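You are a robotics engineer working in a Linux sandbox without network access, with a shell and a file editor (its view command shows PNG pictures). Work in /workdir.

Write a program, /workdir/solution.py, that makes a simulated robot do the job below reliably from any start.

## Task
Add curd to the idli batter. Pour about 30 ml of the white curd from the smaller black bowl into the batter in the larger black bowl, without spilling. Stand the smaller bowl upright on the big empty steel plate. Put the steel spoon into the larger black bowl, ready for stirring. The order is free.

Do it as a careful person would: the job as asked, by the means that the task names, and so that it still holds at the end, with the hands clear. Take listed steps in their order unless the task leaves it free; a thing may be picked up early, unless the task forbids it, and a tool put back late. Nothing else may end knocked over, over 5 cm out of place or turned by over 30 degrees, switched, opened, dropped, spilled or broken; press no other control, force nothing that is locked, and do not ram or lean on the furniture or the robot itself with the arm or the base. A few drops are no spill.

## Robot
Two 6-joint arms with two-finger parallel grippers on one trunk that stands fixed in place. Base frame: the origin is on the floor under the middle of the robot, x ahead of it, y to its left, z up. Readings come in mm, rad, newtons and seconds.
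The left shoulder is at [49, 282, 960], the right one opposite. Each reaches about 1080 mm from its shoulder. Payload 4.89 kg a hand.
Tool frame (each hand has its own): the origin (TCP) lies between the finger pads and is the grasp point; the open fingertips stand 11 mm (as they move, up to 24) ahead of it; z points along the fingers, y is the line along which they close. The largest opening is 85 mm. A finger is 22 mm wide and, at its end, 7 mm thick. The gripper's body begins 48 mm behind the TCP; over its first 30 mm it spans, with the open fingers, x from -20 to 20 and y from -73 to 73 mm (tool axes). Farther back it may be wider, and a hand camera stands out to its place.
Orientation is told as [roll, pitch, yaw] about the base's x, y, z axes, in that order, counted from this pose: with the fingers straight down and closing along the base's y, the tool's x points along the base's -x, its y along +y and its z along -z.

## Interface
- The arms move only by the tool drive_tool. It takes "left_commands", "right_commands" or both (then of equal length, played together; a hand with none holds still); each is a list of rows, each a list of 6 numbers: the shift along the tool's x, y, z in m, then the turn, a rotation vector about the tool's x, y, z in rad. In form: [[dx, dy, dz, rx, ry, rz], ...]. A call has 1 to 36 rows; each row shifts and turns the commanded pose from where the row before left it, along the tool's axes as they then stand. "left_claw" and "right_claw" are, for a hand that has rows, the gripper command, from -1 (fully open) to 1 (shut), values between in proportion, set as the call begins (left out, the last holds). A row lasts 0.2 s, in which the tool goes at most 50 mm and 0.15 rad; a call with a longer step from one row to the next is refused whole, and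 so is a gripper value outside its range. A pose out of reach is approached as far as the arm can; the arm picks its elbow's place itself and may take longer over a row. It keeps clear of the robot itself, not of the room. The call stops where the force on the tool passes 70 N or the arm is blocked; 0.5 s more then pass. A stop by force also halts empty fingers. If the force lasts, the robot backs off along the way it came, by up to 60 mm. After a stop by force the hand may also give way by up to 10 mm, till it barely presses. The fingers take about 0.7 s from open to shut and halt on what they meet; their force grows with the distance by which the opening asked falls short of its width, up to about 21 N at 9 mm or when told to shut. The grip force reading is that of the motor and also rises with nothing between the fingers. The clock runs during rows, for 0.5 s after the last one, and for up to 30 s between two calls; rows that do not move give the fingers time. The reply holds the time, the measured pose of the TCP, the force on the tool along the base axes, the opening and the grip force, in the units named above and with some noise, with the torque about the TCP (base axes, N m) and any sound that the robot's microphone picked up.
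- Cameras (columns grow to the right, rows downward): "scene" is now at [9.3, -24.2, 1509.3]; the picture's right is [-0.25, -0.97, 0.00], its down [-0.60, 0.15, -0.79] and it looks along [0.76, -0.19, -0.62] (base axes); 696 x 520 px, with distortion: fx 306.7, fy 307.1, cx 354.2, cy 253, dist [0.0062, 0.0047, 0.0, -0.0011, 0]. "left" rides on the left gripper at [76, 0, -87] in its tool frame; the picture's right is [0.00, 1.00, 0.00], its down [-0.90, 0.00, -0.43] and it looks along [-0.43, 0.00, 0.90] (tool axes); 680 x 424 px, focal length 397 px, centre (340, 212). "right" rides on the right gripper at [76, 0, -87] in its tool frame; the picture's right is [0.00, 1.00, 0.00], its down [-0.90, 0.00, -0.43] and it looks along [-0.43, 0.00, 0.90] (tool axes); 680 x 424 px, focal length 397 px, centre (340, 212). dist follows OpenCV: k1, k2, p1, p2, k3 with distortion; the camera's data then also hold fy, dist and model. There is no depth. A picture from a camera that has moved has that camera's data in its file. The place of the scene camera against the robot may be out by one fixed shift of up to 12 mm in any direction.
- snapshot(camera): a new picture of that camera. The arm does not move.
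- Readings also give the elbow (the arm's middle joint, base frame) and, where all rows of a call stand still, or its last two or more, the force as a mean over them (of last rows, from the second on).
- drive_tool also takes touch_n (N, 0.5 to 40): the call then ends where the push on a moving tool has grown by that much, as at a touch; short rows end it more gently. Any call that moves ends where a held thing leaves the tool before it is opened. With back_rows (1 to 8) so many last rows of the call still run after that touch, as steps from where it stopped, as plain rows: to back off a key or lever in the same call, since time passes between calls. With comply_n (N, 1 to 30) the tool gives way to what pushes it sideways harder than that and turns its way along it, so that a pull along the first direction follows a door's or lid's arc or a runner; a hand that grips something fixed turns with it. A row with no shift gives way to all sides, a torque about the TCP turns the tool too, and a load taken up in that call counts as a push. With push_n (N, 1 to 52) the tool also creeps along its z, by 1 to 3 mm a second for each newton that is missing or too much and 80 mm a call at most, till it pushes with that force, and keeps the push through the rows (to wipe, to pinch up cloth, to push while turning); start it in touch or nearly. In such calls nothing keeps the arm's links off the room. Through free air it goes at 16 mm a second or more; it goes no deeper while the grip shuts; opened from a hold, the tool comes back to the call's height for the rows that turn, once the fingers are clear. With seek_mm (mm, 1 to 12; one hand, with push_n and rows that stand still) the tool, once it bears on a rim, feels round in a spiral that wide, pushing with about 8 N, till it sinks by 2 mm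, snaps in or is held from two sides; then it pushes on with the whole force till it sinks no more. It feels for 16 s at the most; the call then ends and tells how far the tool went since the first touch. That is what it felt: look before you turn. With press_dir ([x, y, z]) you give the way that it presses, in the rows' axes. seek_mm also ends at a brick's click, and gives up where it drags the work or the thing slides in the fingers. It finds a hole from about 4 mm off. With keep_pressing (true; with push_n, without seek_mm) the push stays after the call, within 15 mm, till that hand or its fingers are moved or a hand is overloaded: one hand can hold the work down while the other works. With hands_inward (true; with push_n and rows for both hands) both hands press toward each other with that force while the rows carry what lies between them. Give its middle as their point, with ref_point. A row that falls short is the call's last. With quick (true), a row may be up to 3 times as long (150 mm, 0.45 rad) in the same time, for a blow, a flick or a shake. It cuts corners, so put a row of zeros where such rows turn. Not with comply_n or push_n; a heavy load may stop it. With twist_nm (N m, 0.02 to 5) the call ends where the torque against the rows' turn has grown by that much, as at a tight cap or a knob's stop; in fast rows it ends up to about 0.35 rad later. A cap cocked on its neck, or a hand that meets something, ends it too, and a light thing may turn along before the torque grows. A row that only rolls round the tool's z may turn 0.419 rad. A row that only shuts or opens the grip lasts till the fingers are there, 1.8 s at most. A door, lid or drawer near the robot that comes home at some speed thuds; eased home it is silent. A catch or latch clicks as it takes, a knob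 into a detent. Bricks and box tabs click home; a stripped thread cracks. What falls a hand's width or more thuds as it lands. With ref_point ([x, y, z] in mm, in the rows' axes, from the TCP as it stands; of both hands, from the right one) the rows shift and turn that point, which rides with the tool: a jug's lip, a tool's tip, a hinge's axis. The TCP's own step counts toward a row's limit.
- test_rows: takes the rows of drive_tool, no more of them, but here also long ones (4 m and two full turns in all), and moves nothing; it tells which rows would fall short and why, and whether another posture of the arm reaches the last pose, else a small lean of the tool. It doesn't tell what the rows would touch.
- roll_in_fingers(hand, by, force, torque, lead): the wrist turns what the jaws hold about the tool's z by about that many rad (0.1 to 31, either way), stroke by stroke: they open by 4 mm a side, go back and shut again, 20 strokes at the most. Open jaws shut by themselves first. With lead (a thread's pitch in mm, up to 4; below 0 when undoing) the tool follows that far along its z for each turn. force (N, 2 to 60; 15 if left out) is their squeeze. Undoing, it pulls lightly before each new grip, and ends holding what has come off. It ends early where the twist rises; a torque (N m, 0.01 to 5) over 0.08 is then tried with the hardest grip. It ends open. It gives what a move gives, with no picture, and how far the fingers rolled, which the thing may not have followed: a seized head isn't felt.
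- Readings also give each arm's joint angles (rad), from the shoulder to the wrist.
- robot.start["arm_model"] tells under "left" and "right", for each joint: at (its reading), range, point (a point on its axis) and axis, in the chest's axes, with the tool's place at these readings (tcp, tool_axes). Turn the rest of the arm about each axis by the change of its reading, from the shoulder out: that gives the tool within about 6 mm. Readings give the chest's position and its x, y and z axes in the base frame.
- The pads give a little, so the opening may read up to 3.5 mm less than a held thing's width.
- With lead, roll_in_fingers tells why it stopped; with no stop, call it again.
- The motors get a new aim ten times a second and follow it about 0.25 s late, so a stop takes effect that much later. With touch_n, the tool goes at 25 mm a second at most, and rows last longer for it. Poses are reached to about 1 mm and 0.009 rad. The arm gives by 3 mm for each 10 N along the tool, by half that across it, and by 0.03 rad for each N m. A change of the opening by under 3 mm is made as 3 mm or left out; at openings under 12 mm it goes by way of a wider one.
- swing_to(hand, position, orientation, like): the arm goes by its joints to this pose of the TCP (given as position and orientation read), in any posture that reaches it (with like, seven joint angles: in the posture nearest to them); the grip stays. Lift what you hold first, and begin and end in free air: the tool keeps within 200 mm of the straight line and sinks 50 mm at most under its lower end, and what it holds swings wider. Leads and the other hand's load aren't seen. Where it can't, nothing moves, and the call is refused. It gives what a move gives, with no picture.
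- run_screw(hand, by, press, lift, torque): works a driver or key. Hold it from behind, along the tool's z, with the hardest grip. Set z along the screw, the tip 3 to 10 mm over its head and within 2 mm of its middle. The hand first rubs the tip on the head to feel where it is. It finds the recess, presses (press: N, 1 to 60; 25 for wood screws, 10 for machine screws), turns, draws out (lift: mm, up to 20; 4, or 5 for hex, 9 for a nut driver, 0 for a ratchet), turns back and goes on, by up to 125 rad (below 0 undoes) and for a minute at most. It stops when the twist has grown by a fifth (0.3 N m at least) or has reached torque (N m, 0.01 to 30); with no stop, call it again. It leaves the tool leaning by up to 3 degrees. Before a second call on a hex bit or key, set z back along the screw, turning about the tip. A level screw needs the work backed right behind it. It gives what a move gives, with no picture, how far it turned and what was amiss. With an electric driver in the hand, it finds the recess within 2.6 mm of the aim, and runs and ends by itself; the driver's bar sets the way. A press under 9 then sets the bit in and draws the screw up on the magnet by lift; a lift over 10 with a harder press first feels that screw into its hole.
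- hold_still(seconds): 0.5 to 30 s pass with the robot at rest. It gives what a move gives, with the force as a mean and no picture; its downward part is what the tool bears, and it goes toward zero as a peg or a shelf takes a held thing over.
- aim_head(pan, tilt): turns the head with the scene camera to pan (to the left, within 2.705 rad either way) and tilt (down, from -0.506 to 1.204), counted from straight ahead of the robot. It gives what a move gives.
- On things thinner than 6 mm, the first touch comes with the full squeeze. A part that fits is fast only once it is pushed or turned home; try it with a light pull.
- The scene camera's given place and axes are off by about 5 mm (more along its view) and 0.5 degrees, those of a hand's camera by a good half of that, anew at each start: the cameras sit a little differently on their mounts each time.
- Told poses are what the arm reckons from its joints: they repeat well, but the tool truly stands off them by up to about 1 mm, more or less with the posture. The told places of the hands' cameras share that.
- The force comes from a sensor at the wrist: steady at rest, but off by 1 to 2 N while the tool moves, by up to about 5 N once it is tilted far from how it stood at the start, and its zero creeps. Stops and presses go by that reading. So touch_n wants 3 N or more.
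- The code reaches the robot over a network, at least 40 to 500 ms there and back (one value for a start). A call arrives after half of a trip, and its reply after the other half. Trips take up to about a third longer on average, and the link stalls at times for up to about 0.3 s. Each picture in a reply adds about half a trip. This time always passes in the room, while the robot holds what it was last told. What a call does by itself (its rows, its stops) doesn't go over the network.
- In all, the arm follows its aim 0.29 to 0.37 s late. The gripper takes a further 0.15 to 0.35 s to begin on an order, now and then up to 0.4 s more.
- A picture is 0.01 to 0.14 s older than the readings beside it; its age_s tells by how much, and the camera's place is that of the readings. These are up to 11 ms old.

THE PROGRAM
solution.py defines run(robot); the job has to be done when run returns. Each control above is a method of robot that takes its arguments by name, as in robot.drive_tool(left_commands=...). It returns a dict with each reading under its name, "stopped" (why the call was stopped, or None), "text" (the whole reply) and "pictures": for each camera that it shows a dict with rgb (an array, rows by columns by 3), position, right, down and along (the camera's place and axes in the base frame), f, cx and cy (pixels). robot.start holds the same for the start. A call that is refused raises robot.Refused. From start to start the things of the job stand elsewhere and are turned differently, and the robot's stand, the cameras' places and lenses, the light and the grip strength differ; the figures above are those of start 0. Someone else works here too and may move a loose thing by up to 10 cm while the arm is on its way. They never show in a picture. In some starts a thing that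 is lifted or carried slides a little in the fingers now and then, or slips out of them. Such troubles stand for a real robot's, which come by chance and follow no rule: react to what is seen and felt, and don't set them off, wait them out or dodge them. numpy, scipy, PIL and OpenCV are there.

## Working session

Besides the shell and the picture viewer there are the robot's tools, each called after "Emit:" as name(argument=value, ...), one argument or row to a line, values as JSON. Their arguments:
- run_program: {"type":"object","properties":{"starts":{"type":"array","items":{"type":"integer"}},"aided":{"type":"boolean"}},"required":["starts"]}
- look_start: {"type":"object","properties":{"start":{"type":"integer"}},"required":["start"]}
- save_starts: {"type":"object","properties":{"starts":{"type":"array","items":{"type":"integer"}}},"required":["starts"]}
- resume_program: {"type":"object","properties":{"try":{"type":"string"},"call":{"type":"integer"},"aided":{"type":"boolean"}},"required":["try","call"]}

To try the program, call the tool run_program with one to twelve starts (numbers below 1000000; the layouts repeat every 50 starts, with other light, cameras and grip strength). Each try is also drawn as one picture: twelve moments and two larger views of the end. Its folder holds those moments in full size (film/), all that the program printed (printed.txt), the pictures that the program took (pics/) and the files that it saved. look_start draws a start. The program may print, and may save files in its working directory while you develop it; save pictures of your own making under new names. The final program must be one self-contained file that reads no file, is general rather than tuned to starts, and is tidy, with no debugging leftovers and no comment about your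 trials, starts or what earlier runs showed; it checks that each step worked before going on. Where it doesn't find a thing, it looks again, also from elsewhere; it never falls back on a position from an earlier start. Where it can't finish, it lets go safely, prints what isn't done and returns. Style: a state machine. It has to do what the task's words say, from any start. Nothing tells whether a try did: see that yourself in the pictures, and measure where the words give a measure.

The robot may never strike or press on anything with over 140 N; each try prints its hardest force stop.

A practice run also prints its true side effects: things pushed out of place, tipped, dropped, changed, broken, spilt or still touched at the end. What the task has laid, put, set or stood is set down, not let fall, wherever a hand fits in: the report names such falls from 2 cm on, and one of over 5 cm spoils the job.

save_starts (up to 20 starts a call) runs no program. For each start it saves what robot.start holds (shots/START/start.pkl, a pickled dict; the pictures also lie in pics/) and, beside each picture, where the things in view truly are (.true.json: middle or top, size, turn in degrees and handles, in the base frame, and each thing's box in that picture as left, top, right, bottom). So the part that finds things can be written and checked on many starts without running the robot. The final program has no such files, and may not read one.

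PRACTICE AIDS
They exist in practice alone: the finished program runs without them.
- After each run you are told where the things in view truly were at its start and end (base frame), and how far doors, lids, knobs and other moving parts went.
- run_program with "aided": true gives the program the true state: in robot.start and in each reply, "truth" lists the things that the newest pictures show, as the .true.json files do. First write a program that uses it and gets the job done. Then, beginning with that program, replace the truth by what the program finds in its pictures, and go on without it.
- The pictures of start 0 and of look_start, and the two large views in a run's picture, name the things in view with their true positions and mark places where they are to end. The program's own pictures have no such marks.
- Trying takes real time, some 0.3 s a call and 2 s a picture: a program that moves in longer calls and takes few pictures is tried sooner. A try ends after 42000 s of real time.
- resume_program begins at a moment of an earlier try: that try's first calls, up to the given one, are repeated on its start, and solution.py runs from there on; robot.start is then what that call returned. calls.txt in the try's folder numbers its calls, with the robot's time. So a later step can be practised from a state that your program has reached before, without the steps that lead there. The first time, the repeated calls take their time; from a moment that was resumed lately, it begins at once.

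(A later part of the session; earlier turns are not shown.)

```bash
cd /workdir; cat dev/p1_vision.py
```

```text
"""Add curd to the idli batter.

The left hand does the job and its camera does all the seeing; the right hand is parked.
The small bowl is pinched by its wall and tilted step by step over the large one, while the
rise of the batter's level gauges what has been poured. The small bowl is then stood on the
steel plate, and the spoon is laid into the batter with its handle on the rim.

Lengths are in mm and angles in rad, in the base frame unless said otherwise.
"""
import itertools
from collections import Counter
from dataclasses import dataclass, replace

import cv2
import numpy as np
from scipy import ndimage
from scipy.spatial.transform import Rotation

UP = np.array([0.0, 0.0, 1.0])
FINGERS_DOWN = np.diag([-1.0, 1.0, -1.0])
DEG = np.pi / 180

TIP = 24.0                      # the nearly shut fingertips stand so far ahead of the TCP
WALL = 2.6                      # thickness of a bowl's wall
SQUARENESS = 2.8                # exponent of the bowls' superelliptic plan
AREA_FACTOR = 3.476             # area of that plan over its half width squared
EDGE_BIAS = 0.35                # px by which blur moves an edge toward its dark side
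PLATE_RADIUS, PLATE_HEIGHT = 123.0, 23.0
SPOON_OUTLINE = np.array([(-66, 3), (-59, 5), (-35, 5.1), (-10, 4.4), (12, 3.7), (30, 6),
                          (34, 9.8), (40, 12.5), (48, 13.5), (56, 12), (62, 8.5), (66, 2)])
SPOON_HEIGHT = 4.0
BOARD_GUESS = 870.0             # rough height of the board; the camera measures it

AMOUNT = 30.0                   # ml of curd to pour
# Curd is a paste: it stops flowing with so many ml left in the small bowl at these tilts (degrees).
KEPT_AT_TILT = np.array([(41, 95.0), (50, 75.0), (56, 62.5), (62, 52.5), (71, 43.0), (90, 30.0)])
DRY_TILT, STEEPEST = 30 * DEG, 80 * DEG     # no curd leaves the bowl up to the first
POUR_GAP = 14.0                 # between the small bowl's underside and the large bowl's rim
GAUGE_LIFT = 20.0
WALL_GAP, HANDLE_GAP = 26.0, 24.0   # openings of the fingers for the bowl's wall and the spoon's handle
DRY_DEPTHS, FIRM_DEPTH = (14.5, 20.0), 24.0     # of the fingertips on the bowl's wall
LEAST_DEPTH = 12.0              # with less, the grip is renewed
BACK_OFF = 45.0
HANDLE_PLACES = (-14.0, -4.0, -21.0, 5.0)   # for the grip along the spoon, in the order tried
SPOON_PAST_MIDDLE, SPOON_TIP_HEIGHT, SPOON_OVER_RIM = 12.0, 7.0, 10.0
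CARRY, CLEAR_HAND, CLEAR_WRIST = 78.0, 120.0, 205.0     # heights over the board
MOST_VISITS = 7

PARKING = (340.0, -480.0, 1250.0)
FAR_BOARD, NEAR_BOARD, PLATE_SIDE = (800, 190), (610, 150), (620, -170)
WHOLE_BOARD = [(600, 100), (780, 200), (620, -200), (800, -50), (560, 280), (880, 250), (500, -50)]

POUR = "pouring about 30 ml of curd into the batter"
STAND = "standing the small bowl on the steel plate"
LAY = "putting the spoon into the large bowl"


def log(*words):
    print(*(np.round(w, 2) if isinstance(w, (float, np.ndarray, np.floating)) else w for w in words))


# ---------------------------------------------------------------- geometry

def turn(vector):
    """The rotation matrix of a rotation vector."""
    return cv2.Rodrigues(np.asarray(vector, float))[0]


def turn_vector(matrix):
    return Rotation.from_matrix(matrix).as_rotvec()


def heading(angle):
    return np.array([np.cos(angle), np.sin(angle), 0.0])


def bearing(vector):
    return np.arctan2(vector[1], vector[0])


def wrap(angle, period=2 * np.pi):
    return (angle + period / 2) % period - period / 2


def apart(a, b):
    """Horizontal distance between two points."""
    return float(np.hypot(a[0] - b[0], a[1] - b[1]))


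@dataclass(frozen=True)
class Pose:
    p: np.ndarray
    R: np.ndarray

    def __call__(self, points):
        return np.asarray(points) @ self.R.T + self.p

    def __matmul__(self, other):
        return Pose(self(other.p), self.R @ other.R)

    def inverse(self):
        return Pose(-self.R.T @ self.p, self.R.T)

    def shifted(self, shift):
        return Pose(self.p + shift, self.R)

    def toward(self, other, part):
        """The pose that lies this part of the way to the other."""
        return Pose(self.p + part * (other.p - self.p),
                    turn(part * turn_vector(other.R @ self.R.T)) @ self.R)


def upright(point, yaw):
    return Pose(np.asarray(point, float), turn(UP * yaw))


def finger_parts(opening):
    """Corner points of the two fingers and of their links, in the tool frame."""
    half = opening / 2
    tip = TIP - 13 * (opening / 85) ** 2
    finger = [(11, half, tip), (11, half + 7, tip), (12, half + 14, tip - 11), (12, half + 14, tip - 40), (12, half, tip - 40)]
    link = [(14, half, tip - 40), (14, half + 17, tip - 40), (18, half + 24, tip - 48), (20, 0.6 * half + 46, -48), (20, half, -48)]
    return [np.array([(sx * x, sy * y, z) for x, y, z in part for sx in (-1, 1)]) for part in (finger, link) for sy in (-1, 1)]


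# ---------------------------------------------------------------- pictures

class View:
    """One picture of the hand camera, with its pose and the parts that the hand hides."""

    def __init__(self, picture, camera, tool, opening):
        self.camera, self.tool = camera, tool
        self.f = picture["f"]
        self.centre = np.array([picture["cx"], picture["cy"]]) - 0.5
        self.rgb = np.asarray(picture["rgb"], np.float32) / 255
        self.grey = self.rgb.mean(2)
        self.light = self.grey ** 1.6
        self.bright = np.percentile(self.grey, 85)
        self.free = np.zeros(self.grey.shape, np.uint8)
        self.free[3:-3, 3:-3] = 1
        for part in finger_parts(opening):
            self.hide(tool(part), 5)

    def project(self, points):
        local = (np.asarray(points) - self.camera.p) @ self.camera.R
        return self.centre + self.f * local[..., :2] / np.maximum(local[..., 2:], 1.0)

    def on_plane(self, pixels, height):
        flat = (np.asarray(pixels, float) - self.centre) / self.f
        rays = np.concatenate([flat, np.ones_like(flat[..., :1])], -1) @ self.camera.R.T
        return self.camera.p + rays * (height - self.camera.p[2]) / np.minimum(rays[..., 2:], -1e-3)

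    def hide(self, points, margin):
        hull = cv2.convexHull(self.project(points).clip(-9000, 9000).round().astype(np.int32))
        cv2.fillConvexPoly(self.free, hull, 0)
        cv2.polylines(self.free, [hull], True, 0, 2 * margin)

    def sample(self, image, pixels, order=1):
        return ndimage.map_coordinates(image, [pixels[..., 1], pixels[..., 0]], order=order)

    def sees(self, pixels):
        return self.sample(self.free, pixels, 0) > 0

    def from_above(self, image, centre, reach, step):
        """The image redrawn on the level plane through centre: rows run along y, columns along x."""
        ticks = np.arange(-reach, reach + step / 2, step)
        x, y = np.meshgrid(ticks, ticks)
        points = centre + np.stack([x, y, np.zeros_like(x)], -1)
        pixels = self.project(points).astype(np.float32)
        shrink = step * self.f / np.linalg.norm(centre - self.camera.p)
        smooth = cv2.GaussianBlur(image, (0, 0), max(0.5, 0.45 * shrink))
        return cv2.remap(smooth, pixels, None, cv2.INTER_LINEAR), self.sees(pixels), points


def sum_along(maps, points, normals, step):
    """For each place of the maps, the mean edge evidence along an outline laid around it."""
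    reach = int(np.abs(points).max() / step) + 2
    size = maps[0].shape
    padded = [cv2.copyMakeBorder(one, reach, reach, reach, reach, cv2.BORDER_CONSTANT) for one in maps]
    total = np.zeros(size, np.float32)
    layers = np.round(normals / np.pi * len(maps)).astype(int) % len(maps)
    for (column, row), layer in zip(np.round(points / step).astype(int) + reach, layers):
        total += padded[layer][row:row + size[0], column:column + size[1]]
    return total / len(points)


# ---------------------------------------------------------------- bowls

ROUND = np.linspace(0, 2 * np.pi, 120, endpoint=False)
CIRCLE = np.stack([np.cos(ROUND), np.sin(ROUND)], 1)
PLAN = np.pad(CIRCLE / np.linalg.norm(CIRCLE, SQUARENESS, axis=1, keepdims=True), ((0, 0), (0, 1)))
ALONG_PLAN = np.roll(PLAN, -1, 0) - np.roll(PLAN, 1, 0)


def plan_radius(points):
    return (abs(points[..., 0]) ** SQUARENESS + abs(points[..., 1]) ** SQUARENESS) ** (1 / SQUARENESS)


@dataclass(frozen=True)
class Shape:
    """A rounded square bowl with a conical wall. Its frame lies in the middle of its foot."""
    name: str
    rim: float          # half width of the rim's centre line
    rim_height: float
    slope: float        # half width that the wall gains with each mm of height
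    foot: float         # half width of the foot

    def inside(self, height):
        return self.rim - WALL / 2 * np.hypot(1, self.slope) + self.slope * (height - self.rim_height)

    def body(self):
        """Points on the outside."""
        knee = 0.28 * self.rim_height
        rings = [(self.rim + WALL / 2, self.rim_height + WALL / 2),
                 (self.inside(knee) + WALL, knee), (self.foot, 0.0)]
        return np.concatenate([PLAN[::5] * half + UP * height for half, height in rings])

    def millilitres(self, low, high):
        a, b = self.inside(low), self.inside(high)
        return AREA_FACTOR * (a * a + a * b + b * b) / 3 * (high - low) / 1000


SMALL = Shape("small black bowl", 43.7, 42.75, 0.41, 22.0)
LARGE = Shape("large black bowl", 54.7, 49.7, 0.447, 28.0)


@dataclass(frozen=True)
class Bowl:
    shape: Shape
    pose: Pose
    level: float = None     # height of a level content over the foot; None if it lies uneven
    rim_found: int = 0      # outline points that the picture confirmed
    level_found: int = 0
    match: float = 0.0      # their share of those in sight
    black: float = 0.0      # share of the rim in sight that shows black

    @property
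    def yaw(self):
        return bearing(self.pose.R[:, 0])


def bowl_edges(view, bowl):
    """The edges that a bowl should show, in three runs: the rim's outside, the rim's inside where
    it hides the content, and the content's shore. Gives their pixels, their normals (from dark
    to bright) and which of them are in sight."""
    shape = bowl.shape
    eye = bowl.pose.inverse()(view.camera.p)
    level = bowl.level if bowl.level is not None else shape.rim_height - 6
    line = PLAN * shape.rim + UP * shape.rim_height
    shore = PLAN * shape.inside(level) + UP * level
    aside = np.cross(line - eye, ALONG_PLAN)
    aside *= WALL / 2 / np.linalg.norm(aside, axis=1, keepdims=True)

    def seen_at(points, height):
        return plan_radius(eye + (points - eye) * ((height - eye[2]) / (points[:, 2:] - eye[2])))

    under = PLAN * (shape.rim - 11 * shape.slope) + UP * (shape.rim_height - 10)
    even = bowl.level is not None
    in_sight = np.concatenate([seen_at(under, shape.rim_height) < shape.rim - 1.0,
                               seen_at(line - aside, level) < shape.inside(level) + (-2.0 if even else 1.0),
                               (seen_at(shore, shape.rim_height) < shape.rim - 3.0) & even])
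    points = np.concatenate([line + aside, line - aside, shore])
    pixels = view.project(bowl.pose(points))
    tangents = view.project(bowl.pose(points + np.tile(ALONG_PLAN, (3, 1)))) - pixels
    normals = np.stack([-tangents[:, 1], tangents[:, 0]], 1)
    normals /= np.linalg.norm(normals, axis=1, keepdims=True)
    normals[len(PLAN):] *= -1
    return pixels - EDGE_BIAS * normals, normals, in_sight


def nearest_edges(view, pixels, normals, reach):
    """Along each normal, the steepest rise of brightness within reach px. Gives how far off it
    lies, whether it is a clear one, and whether that stretch of the picture is free."""
    steps = np.arange(-reach - 2, reach + 2.01, 0.25)
    path = pixels[:, None] + normals[:, None] * steps[:, None]
    profile = view.sample(view.light, path)
    rise = 4 * ndimage.gaussian_filter1d(profile, 3, axis=1, order=1)
    best = rise[:, 8:-8].argmax(1) + 8
    rows = np.arange(len(best))
    before, peak, after = (rise[rows, best + k] for k in (-1, 0, 1))
    offset = steps[best] + 0.125 * ((before - after) / np.minimum(before - 2 * peak + after, -1e-9)).clip(-1, 1)
    dark, bright = profile[rows, best - 8], profile[rows, best + 8]
    clear = (peak >= before) & (peak >= after) & (peak > 0.02) & (bright > 1.8 * dark)
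    return offset, clear, view.sees(path[:, ::4]).all(1)


def fit_bowl(view, vary, spread, reaches):
    """Fits the bowl vary(x) to the picture's edges, from x = 0; spread tells how far each x may be off."""
    spread = np.asarray(spread, float)
    x = np.zeros(len(spread))
    for reach in reaches:
        pixels, normals, in_sight = bowl_edges(view, vary(x))
        offset, clear, free = nearest_edges(view, pixels, normals, reach)
        use = in_sight & clear & free
        slopes = np.stack([((bowl_edges(view, vary(x + 0.01 * step))[0] - pixels) * normals).sum(1)[use] / 0.01
                           for step in np.diag(spread)], 1)
        change = np.zeros(len(x))
        for scale in (reach, reach / 3, reach / 6, reach / 6):
            weight = 1 / (1 + ((offset[use] - slopes @ change) / scale) ** 2) / max(scale, 1.0) ** 2
            change = np.linalg.solve(slopes.T * weight @ slopes + np.eye(len(x)),
                                     slopes.T * weight @ offset[use] - x / spread)
        x += change * spread
    bowl = vary(x)
    pixels, normals, in_sight = bowl_edges(view, bowl)
    offset, clear, free = nearest_edges(view, pixels, normals, 2)
    found = (in_sight & clear & free & (abs(offset) < 1.0)).reshape(3, -1)
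    rim = view.project(bowl.pose(PLAN * (bowl.shape.rim - 0.3) + UP * bowl.shape.rim_height))
    black = view.sample(view.grey, rim[view.sees(rim)]) < 0.5 * view.bright
    return replace(bowl, rim_found=int(found[:2].sum()), level_found=int(found[2].sum()),
                   match=found.sum() / max((in_sight & free).sum(), 1), black=black.sum() / max(black.size, 1))


def edge_count(view, bowl):
    """How many of a bowl's outline points lie on sharp edges of the picture."""
    pixels, normals, in_sight = bowl_edges(view, bowl)
    offset, clear, free = nearest_edges(view, pixels, normals, 3)
    return np.exp(-(offset / 1.5) ** 2)[in_sight & clear & free].sum()


def edge_score(view, bowl):
    """How well the picture's dark-to-bright edges agree, roughly, with a bowl's."""
    pixels, normals, in_sight = bowl_edges(view, bowl)
    width = 2.5 * view.f / np.linalg.norm(bowl.pose.p - view.camera.p)
    dark, bright = (view.sample(view.grey, pixels + side * width * normals) for side in (-1, 1))
    return ((bright - dark) / (bright + dark + 0.1)).clip(-0.4, 0.4)[in_sight & view.sees(pixels)].sum()


def fit_standing_bowl(view, guess, reaches=(6, 4, 2, 2), height_spread=6.0):
    def vary(x):
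        level = None if guess.level is None else guess.level + x[4]
        return Bowl(guess.shape, upright(guess.pose.p + x[:3], guess.yaw + x[3]), level)
    return fit_bowl(view, vary, (8, 8, height_spread, 0.2, 5), reaches)


def ringed_patches(view, shape, around, reach):
    """The likeliest places for a bowl: where a bright patch lies in a dark ring of its size."""
    step = 3.0
    grey, free, points = view.from_above(view.grey, around + UP * (shape.rim_height - 5), reach + 70, step)
    darkest = cv2.erode(grey, np.ones((5, 5), np.uint8))
    in_sight = sum_along([free.astype(np.float32)], shape.rim * CIRCLE, ROUND, step)
    ring = sum_along([darkest * free], shape.rim * CIRCLE, ROUND, step) / np.maximum(in_sight, 0.01)
    width = (int(0.8 * shape.rim / step),) * 2
    patch = cv2.blur(grey * free, width) / np.maximum(cv2.blur(free.astype(np.float32), width), 0.5)
    score = (patch - ring) / (patch + ring + 0.2) * (in_sight > 0.4)
    score[np.linalg.norm(points[..., :2] - around[:2], axis=-1) > reach] = 0
    peaks = np.argwhere((score == ndimage.maximum_filter(score, 11)) & (score > 0.2))
    return [points[tuple(peak)][:2] for peak in sorted(peaks, key=lambda peak: -score[tuple(peak)])[:4]]


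def find_bowl(view, shape, around, reach, even=True):
    """The best match for a bowl of this shape standing within reach of a point, or None."""
    found = []
    level = shape.rim_height - 15 if even else None
    for middle in ringed_patches(view, shape, around, reach):
        guess = Bowl(shape, upright([*middle, around[2]], 0.0), level)
        for ticks, yaws in (((-10, -5, 0, 5, 10), (0, 0.39, 0.79, 1.18)), ((-2.5, 0, 2.5), (-0.15, 0, 0.15))):
            guess = max((replace(guess, pose=upright(guess.pose.p + (dx, dy, 0), guess.yaw + yaw))
                         for dx, dy, yaw in itertools.product(ticks, ticks, yaws)),
                        key=lambda bowl: edge_score(view, bowl))
        scale = view.f / np.linalg.norm(guess.pose.p - view.camera.p)
        bowl = fit_standing_bowl(view, guess, (max(3, round(5 * scale)), max(3, round(3 * scale)), 2, 2))
        if stands_out(bowl) and abs(bowl.pose.p[2] - around[2]) < 20:
            found.append(bowl)
    return max(found, key=lambda bowl: bowl.rim_found + bowl.level_found, default=None)


def stands_out(bowl):
    if bowl.level is None:
        return bowl.rim_found >= 45 and bowl.black > 0.7
    return (bowl.rim_found >= 28 and bowl.level_found >= 35 and bowl.match > 0.6
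            and 10 < bowl.level < bowl.shape.rim_height - 2)


def confirm_bowl(view, bowl, height_spread=1.0, least_found=20):
    """The bowl as the picture shows it, perhaps in part only, if it stands about as given; or None."""
    seen = fit_standing_bowl(view, bowl, (12, 7, 4, 2, 2), height_spread)
    log("confirm", bowl.shape.name[:5], seen.pose.p - bowl.pose.p, seen.level, seen.rim_found, seen.level_found, seen.match, seen.black)
    there = seen.rim_found + seen.level_found >= least_found and seen.black > 0.6 and apart(seen.pose.p, bowl.pose.p) < 8
    return seen if there else None


# ---------------------------------------------------------------- plate and spoon

def edge_maps(image, free, directions, full):
    """For each direction, how clearly (0 to 1) an edge runs across it at each place of a colour image."""
    logged = np.log(image + 0.08)
    gx, gy = (cv2.Sobel(logged, cv2.CV_32F, *order, scale=0.125) for order in ((1, 0), (0, 1)))
    xx, xy, yy = ((a * b).mean(2) for a, b in ((gx, gx), (gx, gy), (gy, gy)))
    strength = np.sqrt(xx + yy)
    angle = 0.5 * np.arctan2(2 * xy, xx - yy)
    clear = (strength / full).clip(0, 1) * cv2.erode(free.astype(np.uint8), np.ones((3, 3), np.uint8))
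    return [(clear * np.cos(angle - direction) ** 8).astype(np.float32) for direction in directions], clear


DIRECTIONS = np.arange(12) * np.pi / 12


def find_plate(view, around, reach, least_seen=0.45):
    """The middle of the big steel plate's foot within reach of a point on the board, or None."""
    step = 2.0
    image, free, points = view.from_above(view.rgb, around + UP * PLATE_HEIGHT, reach + PLATE_RADIUS + 9, step)
    maps, _ = edge_maps(image, free, DIRECTIONS, 0.04)
    maps = [cv2.dilate(one, np.ones((2, 2), np.uint8)) for one in maps]
    in_sight = sum_along([free.astype(np.float32)], PLATE_RADIUS * CIRCLE, ROUND, step)
    along = np.max([sum_along(maps, (PLATE_RADIUS + more) * CIRCLE, ROUND, step) for more in (-2, 0, 2)], 0)
    across = sum_along(maps, PLATE_RADIUS * CIRCLE, ROUND + np.pi / 2, step)
    coloured = ((image.max(2) - image.min(2)) > 0.4 * image.max(2) + 0.05) & free
    filled = cv2.blur(coloured.astype(np.float32), (int(PLATE_RADIUS * 1.3 / step),) * 2)
    score = (along - across) / np.maximum(in_sight, least_seen) - filled
    score[np.linalg.norm(points[..., :2] - around[:2], axis=-1) > reach] = 0
    best = np.unravel_index(score.argmax(), score.shape)
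    log("plate", score[best], in_sight[best])
    return points[best] - UP * PLATE_HEIGHT if score[best] > 0.72 else None


def spoon_outline(grow=0.0):
    """Points along the spoon's outline (x toward its head) and the directions of their normals."""
    corners = np.concatenate([SPOON_OUTLINE, SPOON_OUTLINE[::-1] * [1, -1], SPOON_OUTLINE[:1]])
    lengths = np.linalg.norm(np.diff(corners, axis=0), axis=1) * np.where(corners[1:, 0] + corners[:-1, 0] > 60, 2, 1)
    marks = np.concatenate([[0], lengths.cumsum()])
    at = np.linspace(0, marks[-1], 80, endpoint=False)
    points = np.stack([np.interp(at, marks, corners[:, k]) for k in (0, 1)], 1)
    tangents = np.roll(points, -1, 0) - np.roll(points, 1, 0)
    normals = np.arctan2(tangents[:, 0], -tangents[:, 1])
    return points + grow * np.stack([np.cos(normals), np.sin(normals)], 1), normals


def match_outline(view, middle, reach, step, yaws, part=slice(None), least_seen=1.0, loneliness=0.6):
    """The best score and pose for a part of the spoon's outline within reach of a point, at that
    point's height. Loneliness is the weight of having nothing but bare board around it."""
    image, free, points = view.from_above(view.rgb, middle, reach + 80, step)
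    maps, clear = edge_maps(image, free, DIRECTIONS, 0.035 * step ** 0.5)
    if step > 1:
        maps = [cv2.dilate(one, np.ones((2, 2), np.uint8)) for one in maps]
    busy = np.where(free, np.maximum(clear, image.mean(2) < 0.4 * view.bright), 0.5 * least_seen).astype(np.float32)
    outside = np.linalg.norm(points[..., :2] - middle[:2], axis=-1) > reach
    outline, normals = (one[part] for one in spoon_outline())
    margin = spoon_outline(11.0)[0][part][::2]
    best = (-np.inf, None)
    for yaw in yaws:
        spin = turn(UP * yaw)[:2, :2].T
        score = sum_along(maps, outline @ spin, normals + yaw, step)
        if least_seen < 1:
            score /= np.maximum(sum_along([free.astype(np.float32)], outline @ spin, normals, step), least_seen)
        score -= loneliness * sum_along([busy], margin @ spin, normals[::2], step)
        score[outside] = -1
        place = np.unravel_index(score.argmax(), score.shape)
        if score[place] > best[0]:
            best = (score[place], upright(points[place], yaw))
    return best


def confirm_spoon(view, spoon, least_seen):
    """The bettered pose of the spoon if it lies on the board about as given, or None."""
    yaws = bearing(spoon.R[:, 0]) + np.arange(-4, 4.1, 0.5) * DEG
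    score, seen = match_outline(view, spoon.p + UP * SPOON_HEIGHT, 6, 0.8, yaws, least_seen=least_seen)
    log("spoon", score, seen.p - spoon.p)
    return seen.shifted(-UP * SPOON_HEIGHT) if score > 0.45 else None


def find_spoon(view, around, reach):
    """The pose of the steel spoon (x toward its head) lying within reach of a point, or None."""
    _, rough = match_outline(view, around + UP * SPOON_HEIGHT, reach, 2.0, np.arange(0, 360, 4) * DEG)
    return confirm_spoon(view, rough.shifted(-UP * SPOON_HEIGHT), 1.0)


def handle_shows(view, bowl, way):
    """Whether the spoon's handle runs out over the large bowl's rim near the bearing way."""
    outline = spoon_outline()[0]
    handle = (-60 < outline[:, 0]) & (outline[:, 0] < -5)
    middle = bowl.pose.p + heading(way) * 35 + UP * (LARGE.rim_height + 6)
    score, seen = match_outline(view, middle, 24, 0.8, way + np.pi + np.arange(-24, 24.1, 1.5) * DEG, handle, loneliness=0)
    log("handle", score, seen.p - middle, wrap(bearing(seen.R[:, 0]) - way - np.pi) / DEG)
    return score > 0.5
```

```bash
cd /workdir; cat dev/p2_arm.py; cat dev/p4_dev.py; cat dev/off.py
```

```text
# ---------------------------------------------------------------- the arm

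class Trouble(Exception):
    """A step went wrong in a way that the state machine may get over."""


class Arm:
    """One arm: its kinematics, its moves and its last readings."""

    def __init__(self, robot, side):
        self.robot, self.side = robot, side
        model = robot.start["arm_model"][side]
        chest = Pose(np.array(robot.start["chest position"]), np.array(robot.start["chest axes"]).T)
        self.real = np.linalg.norm(model["axis"], axis=1) > 0.5
        axes = np.array(model["axis"])[self.real] @ chest.R.T
        self.axes = axes / np.linalg.norm(axes, axis=1, keepdims=True)
        self.points = chest(np.array(model["point"])[self.real])
        self.rest = np.array(model["at"])[self.real]
        self.limits = np.array(model["range"])[self.real]
        self.rest_tool = chest @ Pose(np.array(model["tcp"]), np.array(model["tool_axes"]).T)
        self.lowest_wrist = -np.inf
        self.read(robot.start)

    def read(self, reply):
        def own(name):
            return np.array(reply[f"{self.side}_{name}"], float)
        self.tool = Pose(own("position"), Rotation.from_euler("xyz", own("orientation")).as_matrix() @ FINGERS_DOWN)
        self.joints = own("joint angles")[self.real]
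        self.opening = float(own("gripper_width"))
        self.force = own("contact_force")
        self.time = reply["t"]

    def forward(self, joints):
        """The tool's pose, and a point and the axis of each joint."""
        link = Pose(np.zeros(3), np.eye(3))
        points, axes = [], []
        for axis, point, angle in zip(self.axes, self.points, joints - self.rest):
            points.append(link(point))
            axes.append(link.R @ axis)
            spin = turn(axis * angle)
            link = link @ Pose(point - spin @ point, spin)
        return link @ self.rest_tool, np.array(points), np.array(axes)

    def solve(self, pose, joints):
        """Joint angles for a pose, found from the given ones, and the wrist's height; or None."""
        for _ in range(25):
            tool, points, axes = self.forward(joints)
            error = np.concatenate([(pose.p - tool.p) / 300, cv2.Rodrigues(pose.R @ tool.R.T)[0].ravel()])
            if np.abs(error).max() < 2e-3:
                return joints, points[3:5, 2].min()
            jacobian = np.vstack([np.cross(axes, tool.p - points).T / 300, axes.T])
            change = jacobian.T @ np.linalg.solve(jacobian @ jacobian.T + 1e-3 * np.eye(6), error)
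            joints = joints + change * min(1.0, 0.5 / max(np.abs(change).max(), 1e-9))
        return None

    def strain(self, poses, joints=None):
        """How near a run of poses comes to the arm's limits, from 0 (easy) to inf (beyond them).
        It starts from the given joints or, without any, as suits the first pose."""
        worst = 0.0
        for pose in poses:
            found = self.solve(pose, self.rest if joints is None else joints)
            if found is None:
                return np.inf
            if joints is None:
                found[0][5] = wrap(found[0][5])
            joints, wrist = found
            spare = np.minimum(joints - self.limits[:, 0], self.limits[:, 1] - joints)
            spare = min(spare.min() - 0.12, abs(np.sin(joints[4])) - 0.3, (wrist - self.lowest_wrist) / 80)
            if spare < 0:
                return np.inf
            worst = max(worst, 1 - spare / 0.45)
        return worst

    def drive(self, rows, **options):
        """Plays rows; returns why they were stopped, or None."""
        for first in range(0, len(rows), 36):
            reply = self.robot.drive_tool(**{f"{self.side}_commands": rows[first:first + 36]}, **options)
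            self.read(reply)
            if reply["stopped"]:
                log("stopped:", reply["stopped"][:70])
                return reply["stopped"]
        return None

    def rows(self, legs, step, angle, ease=True):
        """Rows along the legs, each a list of poses; the tool slows down at the end of each leg."""
        rows, here = [], self.tool
        for leg in legs:
            poses = [here, *leg]
            marks = np.cumsum([0] + [max(np.linalg.norm(b.p - a.p) / step,
                                         np.linalg.norm(turn_vector(b.R @ a.R.T)) / angle, 1e-6)
                                     for a, b in zip(poses, poses[1:])])
            count = int(np.ceil(marks[-1])) + (2 if ease and marks[-1] > 0.4 else 0)
            speeds = np.minimum(np.minimum(np.arange(1, count + 1), np.arange(count, 0, -1)), 3 if ease else 1)
            for mark in speeds.cumsum() / speeds.sum() * marks[-1]:
                k = min(np.searchsorted(marks, mark), len(poses) - 1)
                there = poses[k - 1].toward(poses[k], (mark - marks[k - 1]) / (marks[k] - marks[k - 1]))
                change = here.inverse() @ there
                rows.append([*(change.p / 1000).tolist(), *turn_vector(change.R).tolist()])
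                here = there
        return rows

    def move(self, *legs, step=40.0, angle=0.12, opening=None):
        """Goes through free air along the legs and checks that it got there."""
        options = {} if opening is None else {f"{self.side}_claw": 1 - opening / 42.5}
        stopped = self.drive(self.rows(legs, step, angle), **options)
        miss = self.tool.inverse() @ legs[-1][-1]
        if stopped or np.linalg.norm(miss.p) > 6 or np.linalg.norm(turn_vector(miss.R)) > 0.05:
            raise Trouble(f"the {self.side} hand did not get where it should ({stopped or 'it fell short'})")

    def feel(self, goal, step, force=4.0):
        """Goes slowly toward a pose; returns whether a touch ended the move."""
        return self.drive(self.rows([[goal]], step, 0.05, ease=False), touch_n=force) is not None

    def grip(self, opening):
        self.drive([[0.0] * 6], **{f"{self.side}_claw": 1 - opening / 42.5})

    def wait(self, seconds):
        self.read(self.robot.hold_still(seconds=seconds))

    def route(self, goal, height, load=None):
        """Legs that take the tool (or its load, given in the tool frame) up to a height, across and
        down to the goal, turning about the vertical and bending inward as the arm needs; or None."""
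        load = load or Pose(np.zeros(3), np.eye(3))
        start, end = self.tool @ load, goal @ load
        first, last = (pose.shifted(UP * max(0.0, height - pose.p[2])) for pose in (start, end))
        *_, z, w = Rotation.from_matrix(last.R @ first.R.T).as_quat()
        short = wrap(2 * np.arctan2(z, w))
        spins = (short, short - np.copysign(2 * np.pi, short))
        for spin, inward, lead in itertools.product(spins, (0, 80, 160), (1.0, 0.4, 2.5)):
            unspun = Pose(last.p, turn(-UP * spin) @ last.R)
            across = [Pose(first.toward(last, part ** (1 / lead)).p - (inward * np.sin(np.pi * part), 0, 0),
                           turn(UP * spin * part) @ first.toward(unspun, part).R)
                      for part in np.linspace(0, 1, 8 + int(4 * abs(spin)))[1:]]
            legs = [[pose @ load.inverse() for pose in leg] for leg in ([first], across, [end])]
            if self.strain(itertools.chain(*legs[1:]), self.joints) < np.inf:
                return legs
        return None

    def travel(self, goal, height, load=None, **options):
        legs = self.route(goal, height, load)
        if legs is None:
            raise Trouble("no way leads to the next pose")
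        self.move(*legs, **options)


# ---------------------------------------------------------------- the hand camera

def told_camera(picture):
    axes = np.stack([picture["right"], picture["down"], picture["along"]], 1)
    return Pose(np.array(picture["position"], float), Rotation.from_matrix(axes).as_matrix())


class Eye:
    """The hand camera. From the bowls that it sees from several sides it learns how it truly
    sits on its mount and how high the board is."""

    def __init__(self, robot, arm):
        self.robot, self.arm = robot, arm
        self.mount = arm.tool.inverse() @ told_camera(robot.start["pictures"][arm.side])
        self.error = Pose(np.zeros(3), np.eye(3))
        self.board = BOARD_GUESS
        self.stands, self.sightings = [], []
        self.first_valid = 0        # the stands before this one have been left since

    def look(self):
        picture = self.robot.snapshot(camera=self.arm.side)["pictures"][self.arm.side]
        told = told_camera(picture)
        return View(picture, told @ self.error, told @ self.mount.inverse(), self.arm.opening)

    def look_at(self, target, distance, yaw, opening=85):
        """Looks at a point, as steeply as the arm can and with the hand near this yaw; or gives None."""
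        for pitch, aside in itertools.product((0.35, 0.15, -0.05, -0.25), (0.0, 0.5, -0.5, 1.0, -1.0)):
            R = turn(UP * (yaw + aside)) @ turn([0, pitch, 0]) @ FINGERS_DOWN
            pose = Pose(target - R @ self.mount([0, 0, distance]), R)
            if self.arm.strain([pose]) < 0.7:
                legs = self.arm.route(pose, self.board + CLEAR_HAND)
                if legs:
                    self.arm.move(*legs, opening=opening)
                    return self.look()
        return None

    def forget_stands(self):
        self.first_valid = len(self.stands)

    def learn(self, view, bowl):
        """Takes in a sighting of a bowl that stands on the board; returns it with its place bettered."""
        stand = next((k for k, place in enumerate(self.stands)
                      if k >= self.first_valid and apart(place, bowl.pose.p) < 12), len(self.stands))
        if stand == len(self.stands):
            self.stands.append(bowl.pose.p)
        self.sightings.append((stand, view.tool @ self.mount, view.camera.inverse()(bowl.pose.p)))
        count = 7 + 2 * len(self.stands)    # the mount's shift and turn, the board's height, the stands
        rows = [np.eye(7, count) / np.array([2.5, 2.5, 3.5, 0.005, 0.005, 0.005, 15.0])[:, None]]
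        wanted = [rows[0][:, 6] * BOARD_GUESS]
        for k, told, local in self.sightings:
            row = np.zeros((3, count))
            row[:, :3], row[:, 3:6] = told.R, told.R @ np.cross(np.eye(3), local).T
            row[0, 7 + 2 * k] = row[1, 8 + 2 * k] = row[2, 6] = -1
            distance = np.linalg.norm(local)
            ray = told.R @ local / distance
            along = np.outer(ray, ray)
            weight = (np.eye(3) - along) / 0.5 + along / (0.5 + (distance / 230) ** 2)
            rows.append(weight @ row)
            wanted.append(-weight @ told(local))
        x = np.linalg.lstsq(np.vstack(rows), np.concatenate(wanted), rcond=None)[0]
        self.error, self.board = Pose(x[:3], turn(x[3:6])), x[6]
        self.stands = [np.array([*place, self.board]) for place in x[7:].reshape(-1, 2)]
        log("learn", bowl.shape.name[:5], self.stands[stand], "level", bowl.level, bowl.rim_found, bowl.level_found, bowl.black)
        return replace(bowl, pose=upright(self.stands[stand], bowl.yaw))


def truth(eye, name="small black bowl"):
    t = next((t for t in getattr(eye, "truth", None) or [] if t["name"] == name), None)
    return t and (t["centre"], t["tilt"])
def _look(self):
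    reply = self.robot.snapshot(camera=self.arm.side); self.truth = reply.get("truth")
    picture = reply["pictures"][self.arm.side]
    told = told_camera(picture)
    return View(picture, told @ self.error, told @ self.mount.inverse(), self.arm.opening)
Eye.look = _look
def survey(job):
    return ""
import builtins
_file = open("log.txt", "w")
def log(*words):
    builtins.print(*(np.round(w, 2) if isinstance(w, (float, np.ndarray, np.floating)) else w for w in words), file=_file, flush=True)
    if any(k in str(words[0]) for k in ("POUR", "GAUGE", "TOP", "curd")) and not str(words[0]).endswith("]"):
        builtins.print(*(np.round(w, 2) if isinstance(w, (float, np.ndarray, np.floating)) else w for w in words))
def print(*words):
    builtins.print(*words); builtins.print("!!", *words, file=_file, flush=True)
_finish = Job.finish
def finish(self):
    if self.small is not None:
        self.eye.look_at(self.small.pose.p + UP * 25, 170, 0.8)
    return _finish(self)
Job.finish = finish
import sys,pickle,glob,json,time
src=''.join(open(f'dev/{p}.py').read() for p in ('p1_vision','p2_arm','p3_job','p4_dev'))
exec(compile(src,'sol','exec'))
np.set_printoptions(precision=2,suppress=True,linewidth=200)
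class Fake:
    class Refused(Exception): pass
    def __init__(s,n): s.start=pickle.load(open(f'shots/{n}/start.pkl','rb'))
def truths(s):
    T={}
    for f in glob.glob(f'shots/{s}/pics/*.true.json'):
        for t in json.load(open(f))['things']: T[t['name']]=t
    return T
def load_view(path,opening=85,error=None):
    d=json.load(open(path.replace('.png','.json'))); d['rgb']=cv2.imread(path)[:,:,::-1].copy()
    MOUNT=Pose(np.array([76.3,0,-86.5]),Rotation.from_matrix(np.array([[0,1,0],[-0.903,0,-0.4295],[-0.4295,0,0.903]]).T).as_matrix())
    c=told_camera(d)
    return View(d,c if error is None else c@error,c@MOUNT.inverse(),opening)
```

```bash
cd /workdir; sed -n 1,330p dev/p3_job.py
```

```text
# ---------------------------------------------------------------- poses for the job

def wall_pinch(side, hand, depth):
    """The tool in the small bowl's frame, with the fingertips this deep along one of its four
    walls; hand (1 or -1) tells on which side of the fingers the camera is."""
    out = heading(side * np.pi / 2)
    lean = np.arctan(SMALL.slope)
    z = -np.sin(lean) * out - np.cos(lean) * UP
    y = hand * (np.cos(lean) * out - np.sin(lean) * UP)
    top = out * SMALL.rim + UP * SMALL.rim_height - z * WALL / 2
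    return Pose(top + z * (depth - TIP), np.stack([np.cross(y, z), y, z], 1))


def pouring_corner(side, hand):
    """The bearing, in the small bowl's frame, of the corner across from the fingers that the camera overlooks."""
    return bearing(wall_pinch(side, hand, 0).R[:, 0] - heading(side * np.pi / 2))


def lip_of(corner):
    return heading(corner) * SMALL.rim / plan_radius(heading(corner)) + UP * SMALL.rim_height


def tilted_bowl(over, corner, way, tilt):
    """The small bowl, tilted toward the bearing way, with its corner over the middle of the large
    bowl and its body just clear of that bowl's rim."""
    R = turn(heading(way + np.pi / 2) * tilt) @ turn(UP * (way - corner))
    place = over - R @ lip_of(corner)
    place[2] = over[2] + LARGE.rim_height + POUR_GAP - (SMALL.body() @ R.T)[:, 2].min()
    return Pose(place, R)


def tilt_that_keeps(millilitres):
    tilts, kept = KEPT_AT_TILT[::-1].T
    return min(np.interp(millilitres, kept, tilts) * DEG, STEEPEST)


def handle_pinch(hand, place):
    """The tool in the spoon's frame, fingertips on the board; with hand 1 the camera is over the spoon's head."""
    return Pose(np.array([place, 0.0, TIP]), np.diag([hand, -hand, -1.0]))


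def spoon_in_bowl(bowl, way):
    """The spoon with its head at the bottom of the large bowl and its handle just over the rim at the bearing way."""
    rim = LARGE.rim / plan_radius(heading(way - bowl.yaw))
    slant = np.arctan2(LARGE.rim_height + WALL / 2 + SPOON_OVER_RIM - SPOON_TIP_HEIGHT, rim + SPOON_PAST_MIDDLE)
    R = turn(UP * (way + np.pi)) @ turn([0, slant, 0])
    tip = bowl.pose.p - heading(way) * SPOON_PAST_MIDDLE + UP * SPOON_TIP_HEIGHT
    return Pose(tip - R @ [SPOON_OUTLINE[-1, 0], 0, SPOON_HEIGHT], R)


CAMERA_BOX = np.array(list(itertools.product((60, 98), (-25, 25), (-70, -110))), float)


def hand_points(opening):
    """Points on the fingers, the gripper's body and the camera, in the tool frame."""
    fingers = finger_parts(opening)
    between = [(part[:-2] + part[2:]) / 2 for part in fingers]
    body = [(42 * x, 42 * y, z) for x, y in CIRCLE[::15] for z in (-80, -140)]
    return np.concatenate([*fingers, *between, body, CAMERA_BOX])


def room_around(bowl, points):
    """How far the points keep from a standing bowl."""
    local = bowl.pose.inverse()(points)
    return np.maximum(plan_radius(local) - bowl.shape.rim, local[:, 2] - bowl.shape.rim_height).min() - WALL / 2


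# ---------------------------------------------------------------- the job

class Job:
    """The state machine. Each state is a method that returns the next state."""

    def __init__(self, robot):
        self.robot = robot
        self.arm = Arm(robot, "left")
        self.eye = Eye(robot, self.arm)
        self.arm.lowest_wrist = BOARD_GUESS + CLEAR_WRIST
        self.large = self.small = self.plate = self.spoon = None    # where each was last seen
        self.held = None            # the held thing's pose in the tool frame
        self.pinch = None           # side and hand of the grip on the small bowl, while it is held
        self.homes = []             # where the held thing may be set down for the time being
        self.slippery = False       # whether the small bowl has slid in the fingers
        self.curd = None            # ml in the small bowl at first
        self.first_level = None     # of the batter, before any curd
        self.way = None             # bearing of the pour, and later of the spoon's handle
        self.tilt = 0.0             # the steepest that the small bowl has been
        self.wet_corner = None      # bearing of the corner poured from, when the bowl was last let go
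        self.open_tasks, self.failed = [POUR, STAND, LAY], []
        self.visits = Counter()

    def run(self):
        state = self.park
        while state:
            self.visits[state.__name__] += 1
            log(f"[{self.arm.time:.0f}]", state.__name__)
            if self.visits[state.__name__] > MOST_VISITS and state != self.next_task:
                state = self.give_up
            try:
                state = state()
            except (Trouble, self.robot.Refused) as trouble:
                print(f"{state.__name__}: {trouble}")
                state = None if state == self.finish else self.recover
        for task in self.failed + self.open_tasks:
            print(f"Not done: {task}.")

    # ---- between the tasks

    def park(self):
        Arm(self.robot, "right").move([Pose(np.array(PARKING), FINGERS_DOWN)])
        return self.next_task

    def next_task(self):
        if STAND in self.open_tasks and self.plate is None:
            return self.find_plate
        if POUR in self.open_tasks:
            return self.find_batter
        if STAND in self.open_tasks:
            return self.find_curd
        return self.find_spoon if LAY in self.open_tasks else self.finish

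    def recover(self):
        """Gets clear after a trouble, and goes on from what the hand still holds."""
        if self.held is not None:
            if self.holding():
                return self.put_back
            self.note_release(self.on_board((self.arm.tool @ self.held).p))
        self.rise(CLEAR_HAND)
        return self.next_task

    def put_back(self):
        """Sets the held thing down where it was taken from. If that has failed, it tries the next
        place, and at last straight below."""
        home = self.homes.pop(0) if self.homes else None
        if self.pinch:
            self.level_bowl()
        if home:
            self.set_down(home)
        else:
            here = (self.arm.tool @ self.held).p
            self.arm.feel(self.arm.tool.shifted(UP * (self.eye.board - 8 - here[2])), 3)
            self.let_go(self.on_board(here))
        return self.next_task

    def give_up(self):
        """Leaves the present task undone."""
        if not self.open_tasks:
            return None
        self.close(self.open_tasks[0], done=False)
        return self.recover

    def finish(self):
        self.rise(CLEAR_HAND + 80)
        return None

    def close(self, task, done=True):
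        self.open_tasks.remove(task)
        self.visits.clear()
        if not done:
            self.failed.append(task)

    # ---- moving and holding

    def rise(self, height):
        lift = self.eye.board + height - self.arm.tool.p[2]
        if lift > 1:
            self.arm.move([self.arm.tool.shifted(UP * lift)], step=25)

    def holding(self):
        return self.arm.opening > (1.5 if self.pinch else 6.5)

    def check_hold(self):
        if not self.holding():
            raise Trouble("the held thing has left the fingers")

    def carry(self, pose):
        """Takes the held thing to a pose, high enough to pass over all that stands on the board."""
        self.arm.travel(pose @ self.held.inverse(), self.eye.board + CARRY, self.held, step=25, angle=0.09)
        self.check_hold()

    def set_down(self, pose):
        """Lowers the held thing till it is borne, near the given pose, and lets go of it."""
        self.carry(pose.shifted(UP * CARRY))
        tool = pose @ self.held.inverse()
        touched = self.arm.feel(tool.shifted(UP * 14), 5) or self.arm.feel(tool.shifted(-UP * 8), 1.5, 3.5)
        self.check_hold()
        log("set down", touched, self.arm.tool.p - tool.p, self.arm.force)
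        if not touched or self.arm.tool.p[2] > tool.p[2] + 16:
            raise Trouble("the held thing found no proper ground")
        self.let_go(pose.p)

    def let_go(self, place):
        self.arm.grip(WALL_GAP if self.pinch else HANDLE_GAP)
        self.note_release(place)
        self.back_off()

    def back_off(self):
        self.arm.move([self.arm.tool.shifted(-self.arm.tool.R[:, 2] * BACK_OFF)], step=12)

    def note_release(self, place):
        """Notes that the held thing is out of the hand, and where it should be now."""
        pose = upright(place, bearing((self.arm.tool @ self.held).R[:, 0]))
        if self.pinch:
            self.small = Bowl(SMALL, pose, None if self.tilt else self.small.level)
            if self.tilt:
                self.wet_corner = self.small.yaw + pouring_corner(*self.pinch)
        else:
            self.spoon = pose
        self.held = self.pinch = None
        self.eye.forget_stands()

    def leftward(self, tools, opening):
        """A cost for how far the low parts of the hand swing out to the left, where tall utensils stand."""
        points = np.concatenate([tool(hand_points(opening)) for tool in tools])
        low = points[points[:, 2] < self.eye.board + 175]
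        known = max(bowl.pose.p[1] for bowl in (self.small, self.large) if bowl)
        return max(0.0, low[:, 1].max(initial=-np.inf) - known - 60) / 40

    # ---- finding things

    def on_board(self, point):
        return np.array([point[0], point[1], self.eye.board])

    def search(self, find, places):
        """Looks over the board from one place after another until find(view, middle) gives something."""
        for place, yaw in [(place, -0.2) for place in places] + [(place, 1.0) for place in WHOLE_BOARD]:
            view = self.eye.look_at(self.on_board(place), 400, yaw, None if self.held else 85)
            found = view and find(view, self.on_board(place))
            if found is not None:
                return found
        return None

    def locate_bowl(self, shape, last, yaw):
        """Finds a bowl and measures it from close by."""
        def find(view, around, reach=330):
            bowl = find_bowl(view, shape, around, reach) if shape == LARGE or not self.tilt else None
            if bowl:
                return self.eye.learn(view, bowl)
            return find_bowl(view, shape, around, reach, even=False) if shape == SMALL and self.curd else None

        for _ in range(3):
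            last = last or self.search(find, [FAR_BOARD, NEAR_BOARD])
            if last is None:
                break
            view = self.eye.look_at(last.pose.p + UP * 30, 215, yaw, None if self.held else 85)
            bowl = view and find(view, last.pose.p, 130)
            if bowl and apart(bowl.pose.p, last.pose.p) < 30:
                return bowl
            last = bowl
        return None

    def find_plate(self):
        self.plate = self.search(lambda view, around: find_plate(view, around, 220), [PLATE_SIDE])
        if self.plate is None:
            self.close(STAND, done=False)
        return self.next_task

    def find_batter(self):
        self.large = self.locate_bowl(LARGE, self.large, -1.2)
        if self.large is None:
            return self.give_up
        self.first_level = self.first_level or self.large.level
        return self.find_curd

    def find_curd(self):
        self.small = self.locate_bowl(SMALL, self.small, 1.4)
        if self.small is None:
            return self.give_up
        self.curd = self.curd or SMALL.millilitres(WALL, self.small.level)
        log("curd", self.curd)
        return self.grip_bowl

    # ---- gripping the small bowl

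    def best_way(self, held, corner, now):
        """The cost and bearing of the easiest way to pour, for a bowl whose corner points to the bearing now."""
        costs = []
        for way in now + np.arange(-150, 151, 30) * DEG:
            tools = [tilted_bowl(self.large.pose.p, corner, way, tilt) @ held.inverse()
                     for tilt in np.linspace(0, STEEPEST, 5)]
            costs.append((self.arm.strain(tools) + self.leftward(tools, 0) + 0.2 * abs(way - now), way))
        return min(costs)

    def plan_pinch(self):
        """The side and hand that suit the grip and the pour best."""
        plans = [(np.inf, 0, 0)]
        for side, hand in itertools.product(range(4), (1, -1)):
            pinch = wall_pinch(side, hand, 14)
            tool = self.small.pose @ pinch
            back = tool.shifted(-tool.R[:, 2] * BACK_OFF)
            cost = self.arm.strain([back.shifted(UP * 60), back, tool, tool.shifted(UP * CARRY)])
            if cost == np.inf or (self.large and room_around(self.large, tool(hand_points(WALL_GAP))) < 4):
                continue
            out = self.small.yaw + side * np.pi / 2
            cost += self.leftward([tool], WALL_GAP) + 3 * max(0.0, -np.sin(out) - 0.5)
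            corner = pouring_corner(side, hand)
            if self.wet_corner is not None:
                cost += 3 * abs(wrap(self.small.yaw + corner - self.wet_corner))
            if POUR in self.open_tasks:
                cost += self.best_way(pinch.inverse(), corner, self.small.yaw + corner)[0]
            plans.append((cost, side, hand))
        log("pinches", [(round(float(c), 1), s, h) for c, s, h in sorted(plans)[:3]])
        if min(plans)[0] == np.inf:
            raise Trouble("no grip on the small bowl is within reach")
        return min(plans)[1:]

    def grip_bowl(self):
        side, hand = self.plan_pinch()
        headroom = SMALL.rim_height + WALL / 2 - (self.small.level or 27.0)
        dry_depth = np.clip(headroom * np.hypot(1, SMALL.slope) - 0.5, *DRY_DEPTHS)
        pinch = wall_pinch(side, hand, FIRM_DEPTH if self.slippery else dry_depth)
        tool = self.small.pose @ pinch
        self.arm.travel(tool.shifted(-tool.R[:, 2] * BACK_OFF), self.eye.board + CLEAR_HAND, opening=WALL_GAP)
        view = self.eye.look()
        seen = confirm_bowl(view, self.small, 6.0 if self.small.level else 1.0)
        if seen is None:
            raise Trouble("the small bowl is not where it was")
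        self.small = self.eye.learn(view, seen) if seen.level and stands_out(seen) else seen
        tool = self.small.pose @ pinch
        self.arm.move([tool.shifted(-tool.R[:, 2] * 25)], step=15)
        blocked = self.arm.feel(tool, 4) and np.linalg.norm(self.arm.tool.p - tool.p) > 3
        if blocked or confirm_bowl(self.eye.look(), self.small) is None:
            self.back_off()
            raise Trouble("the small bowl's wall is not between the fingers")
        self.arm.grip(0)
        if not 1.5 < self.arm.opening < 7:
            self.arm.grip(WALL_GAP)
            self.back_off()
            raise Trouble("the fingers did not get the small bowl's wall")
```

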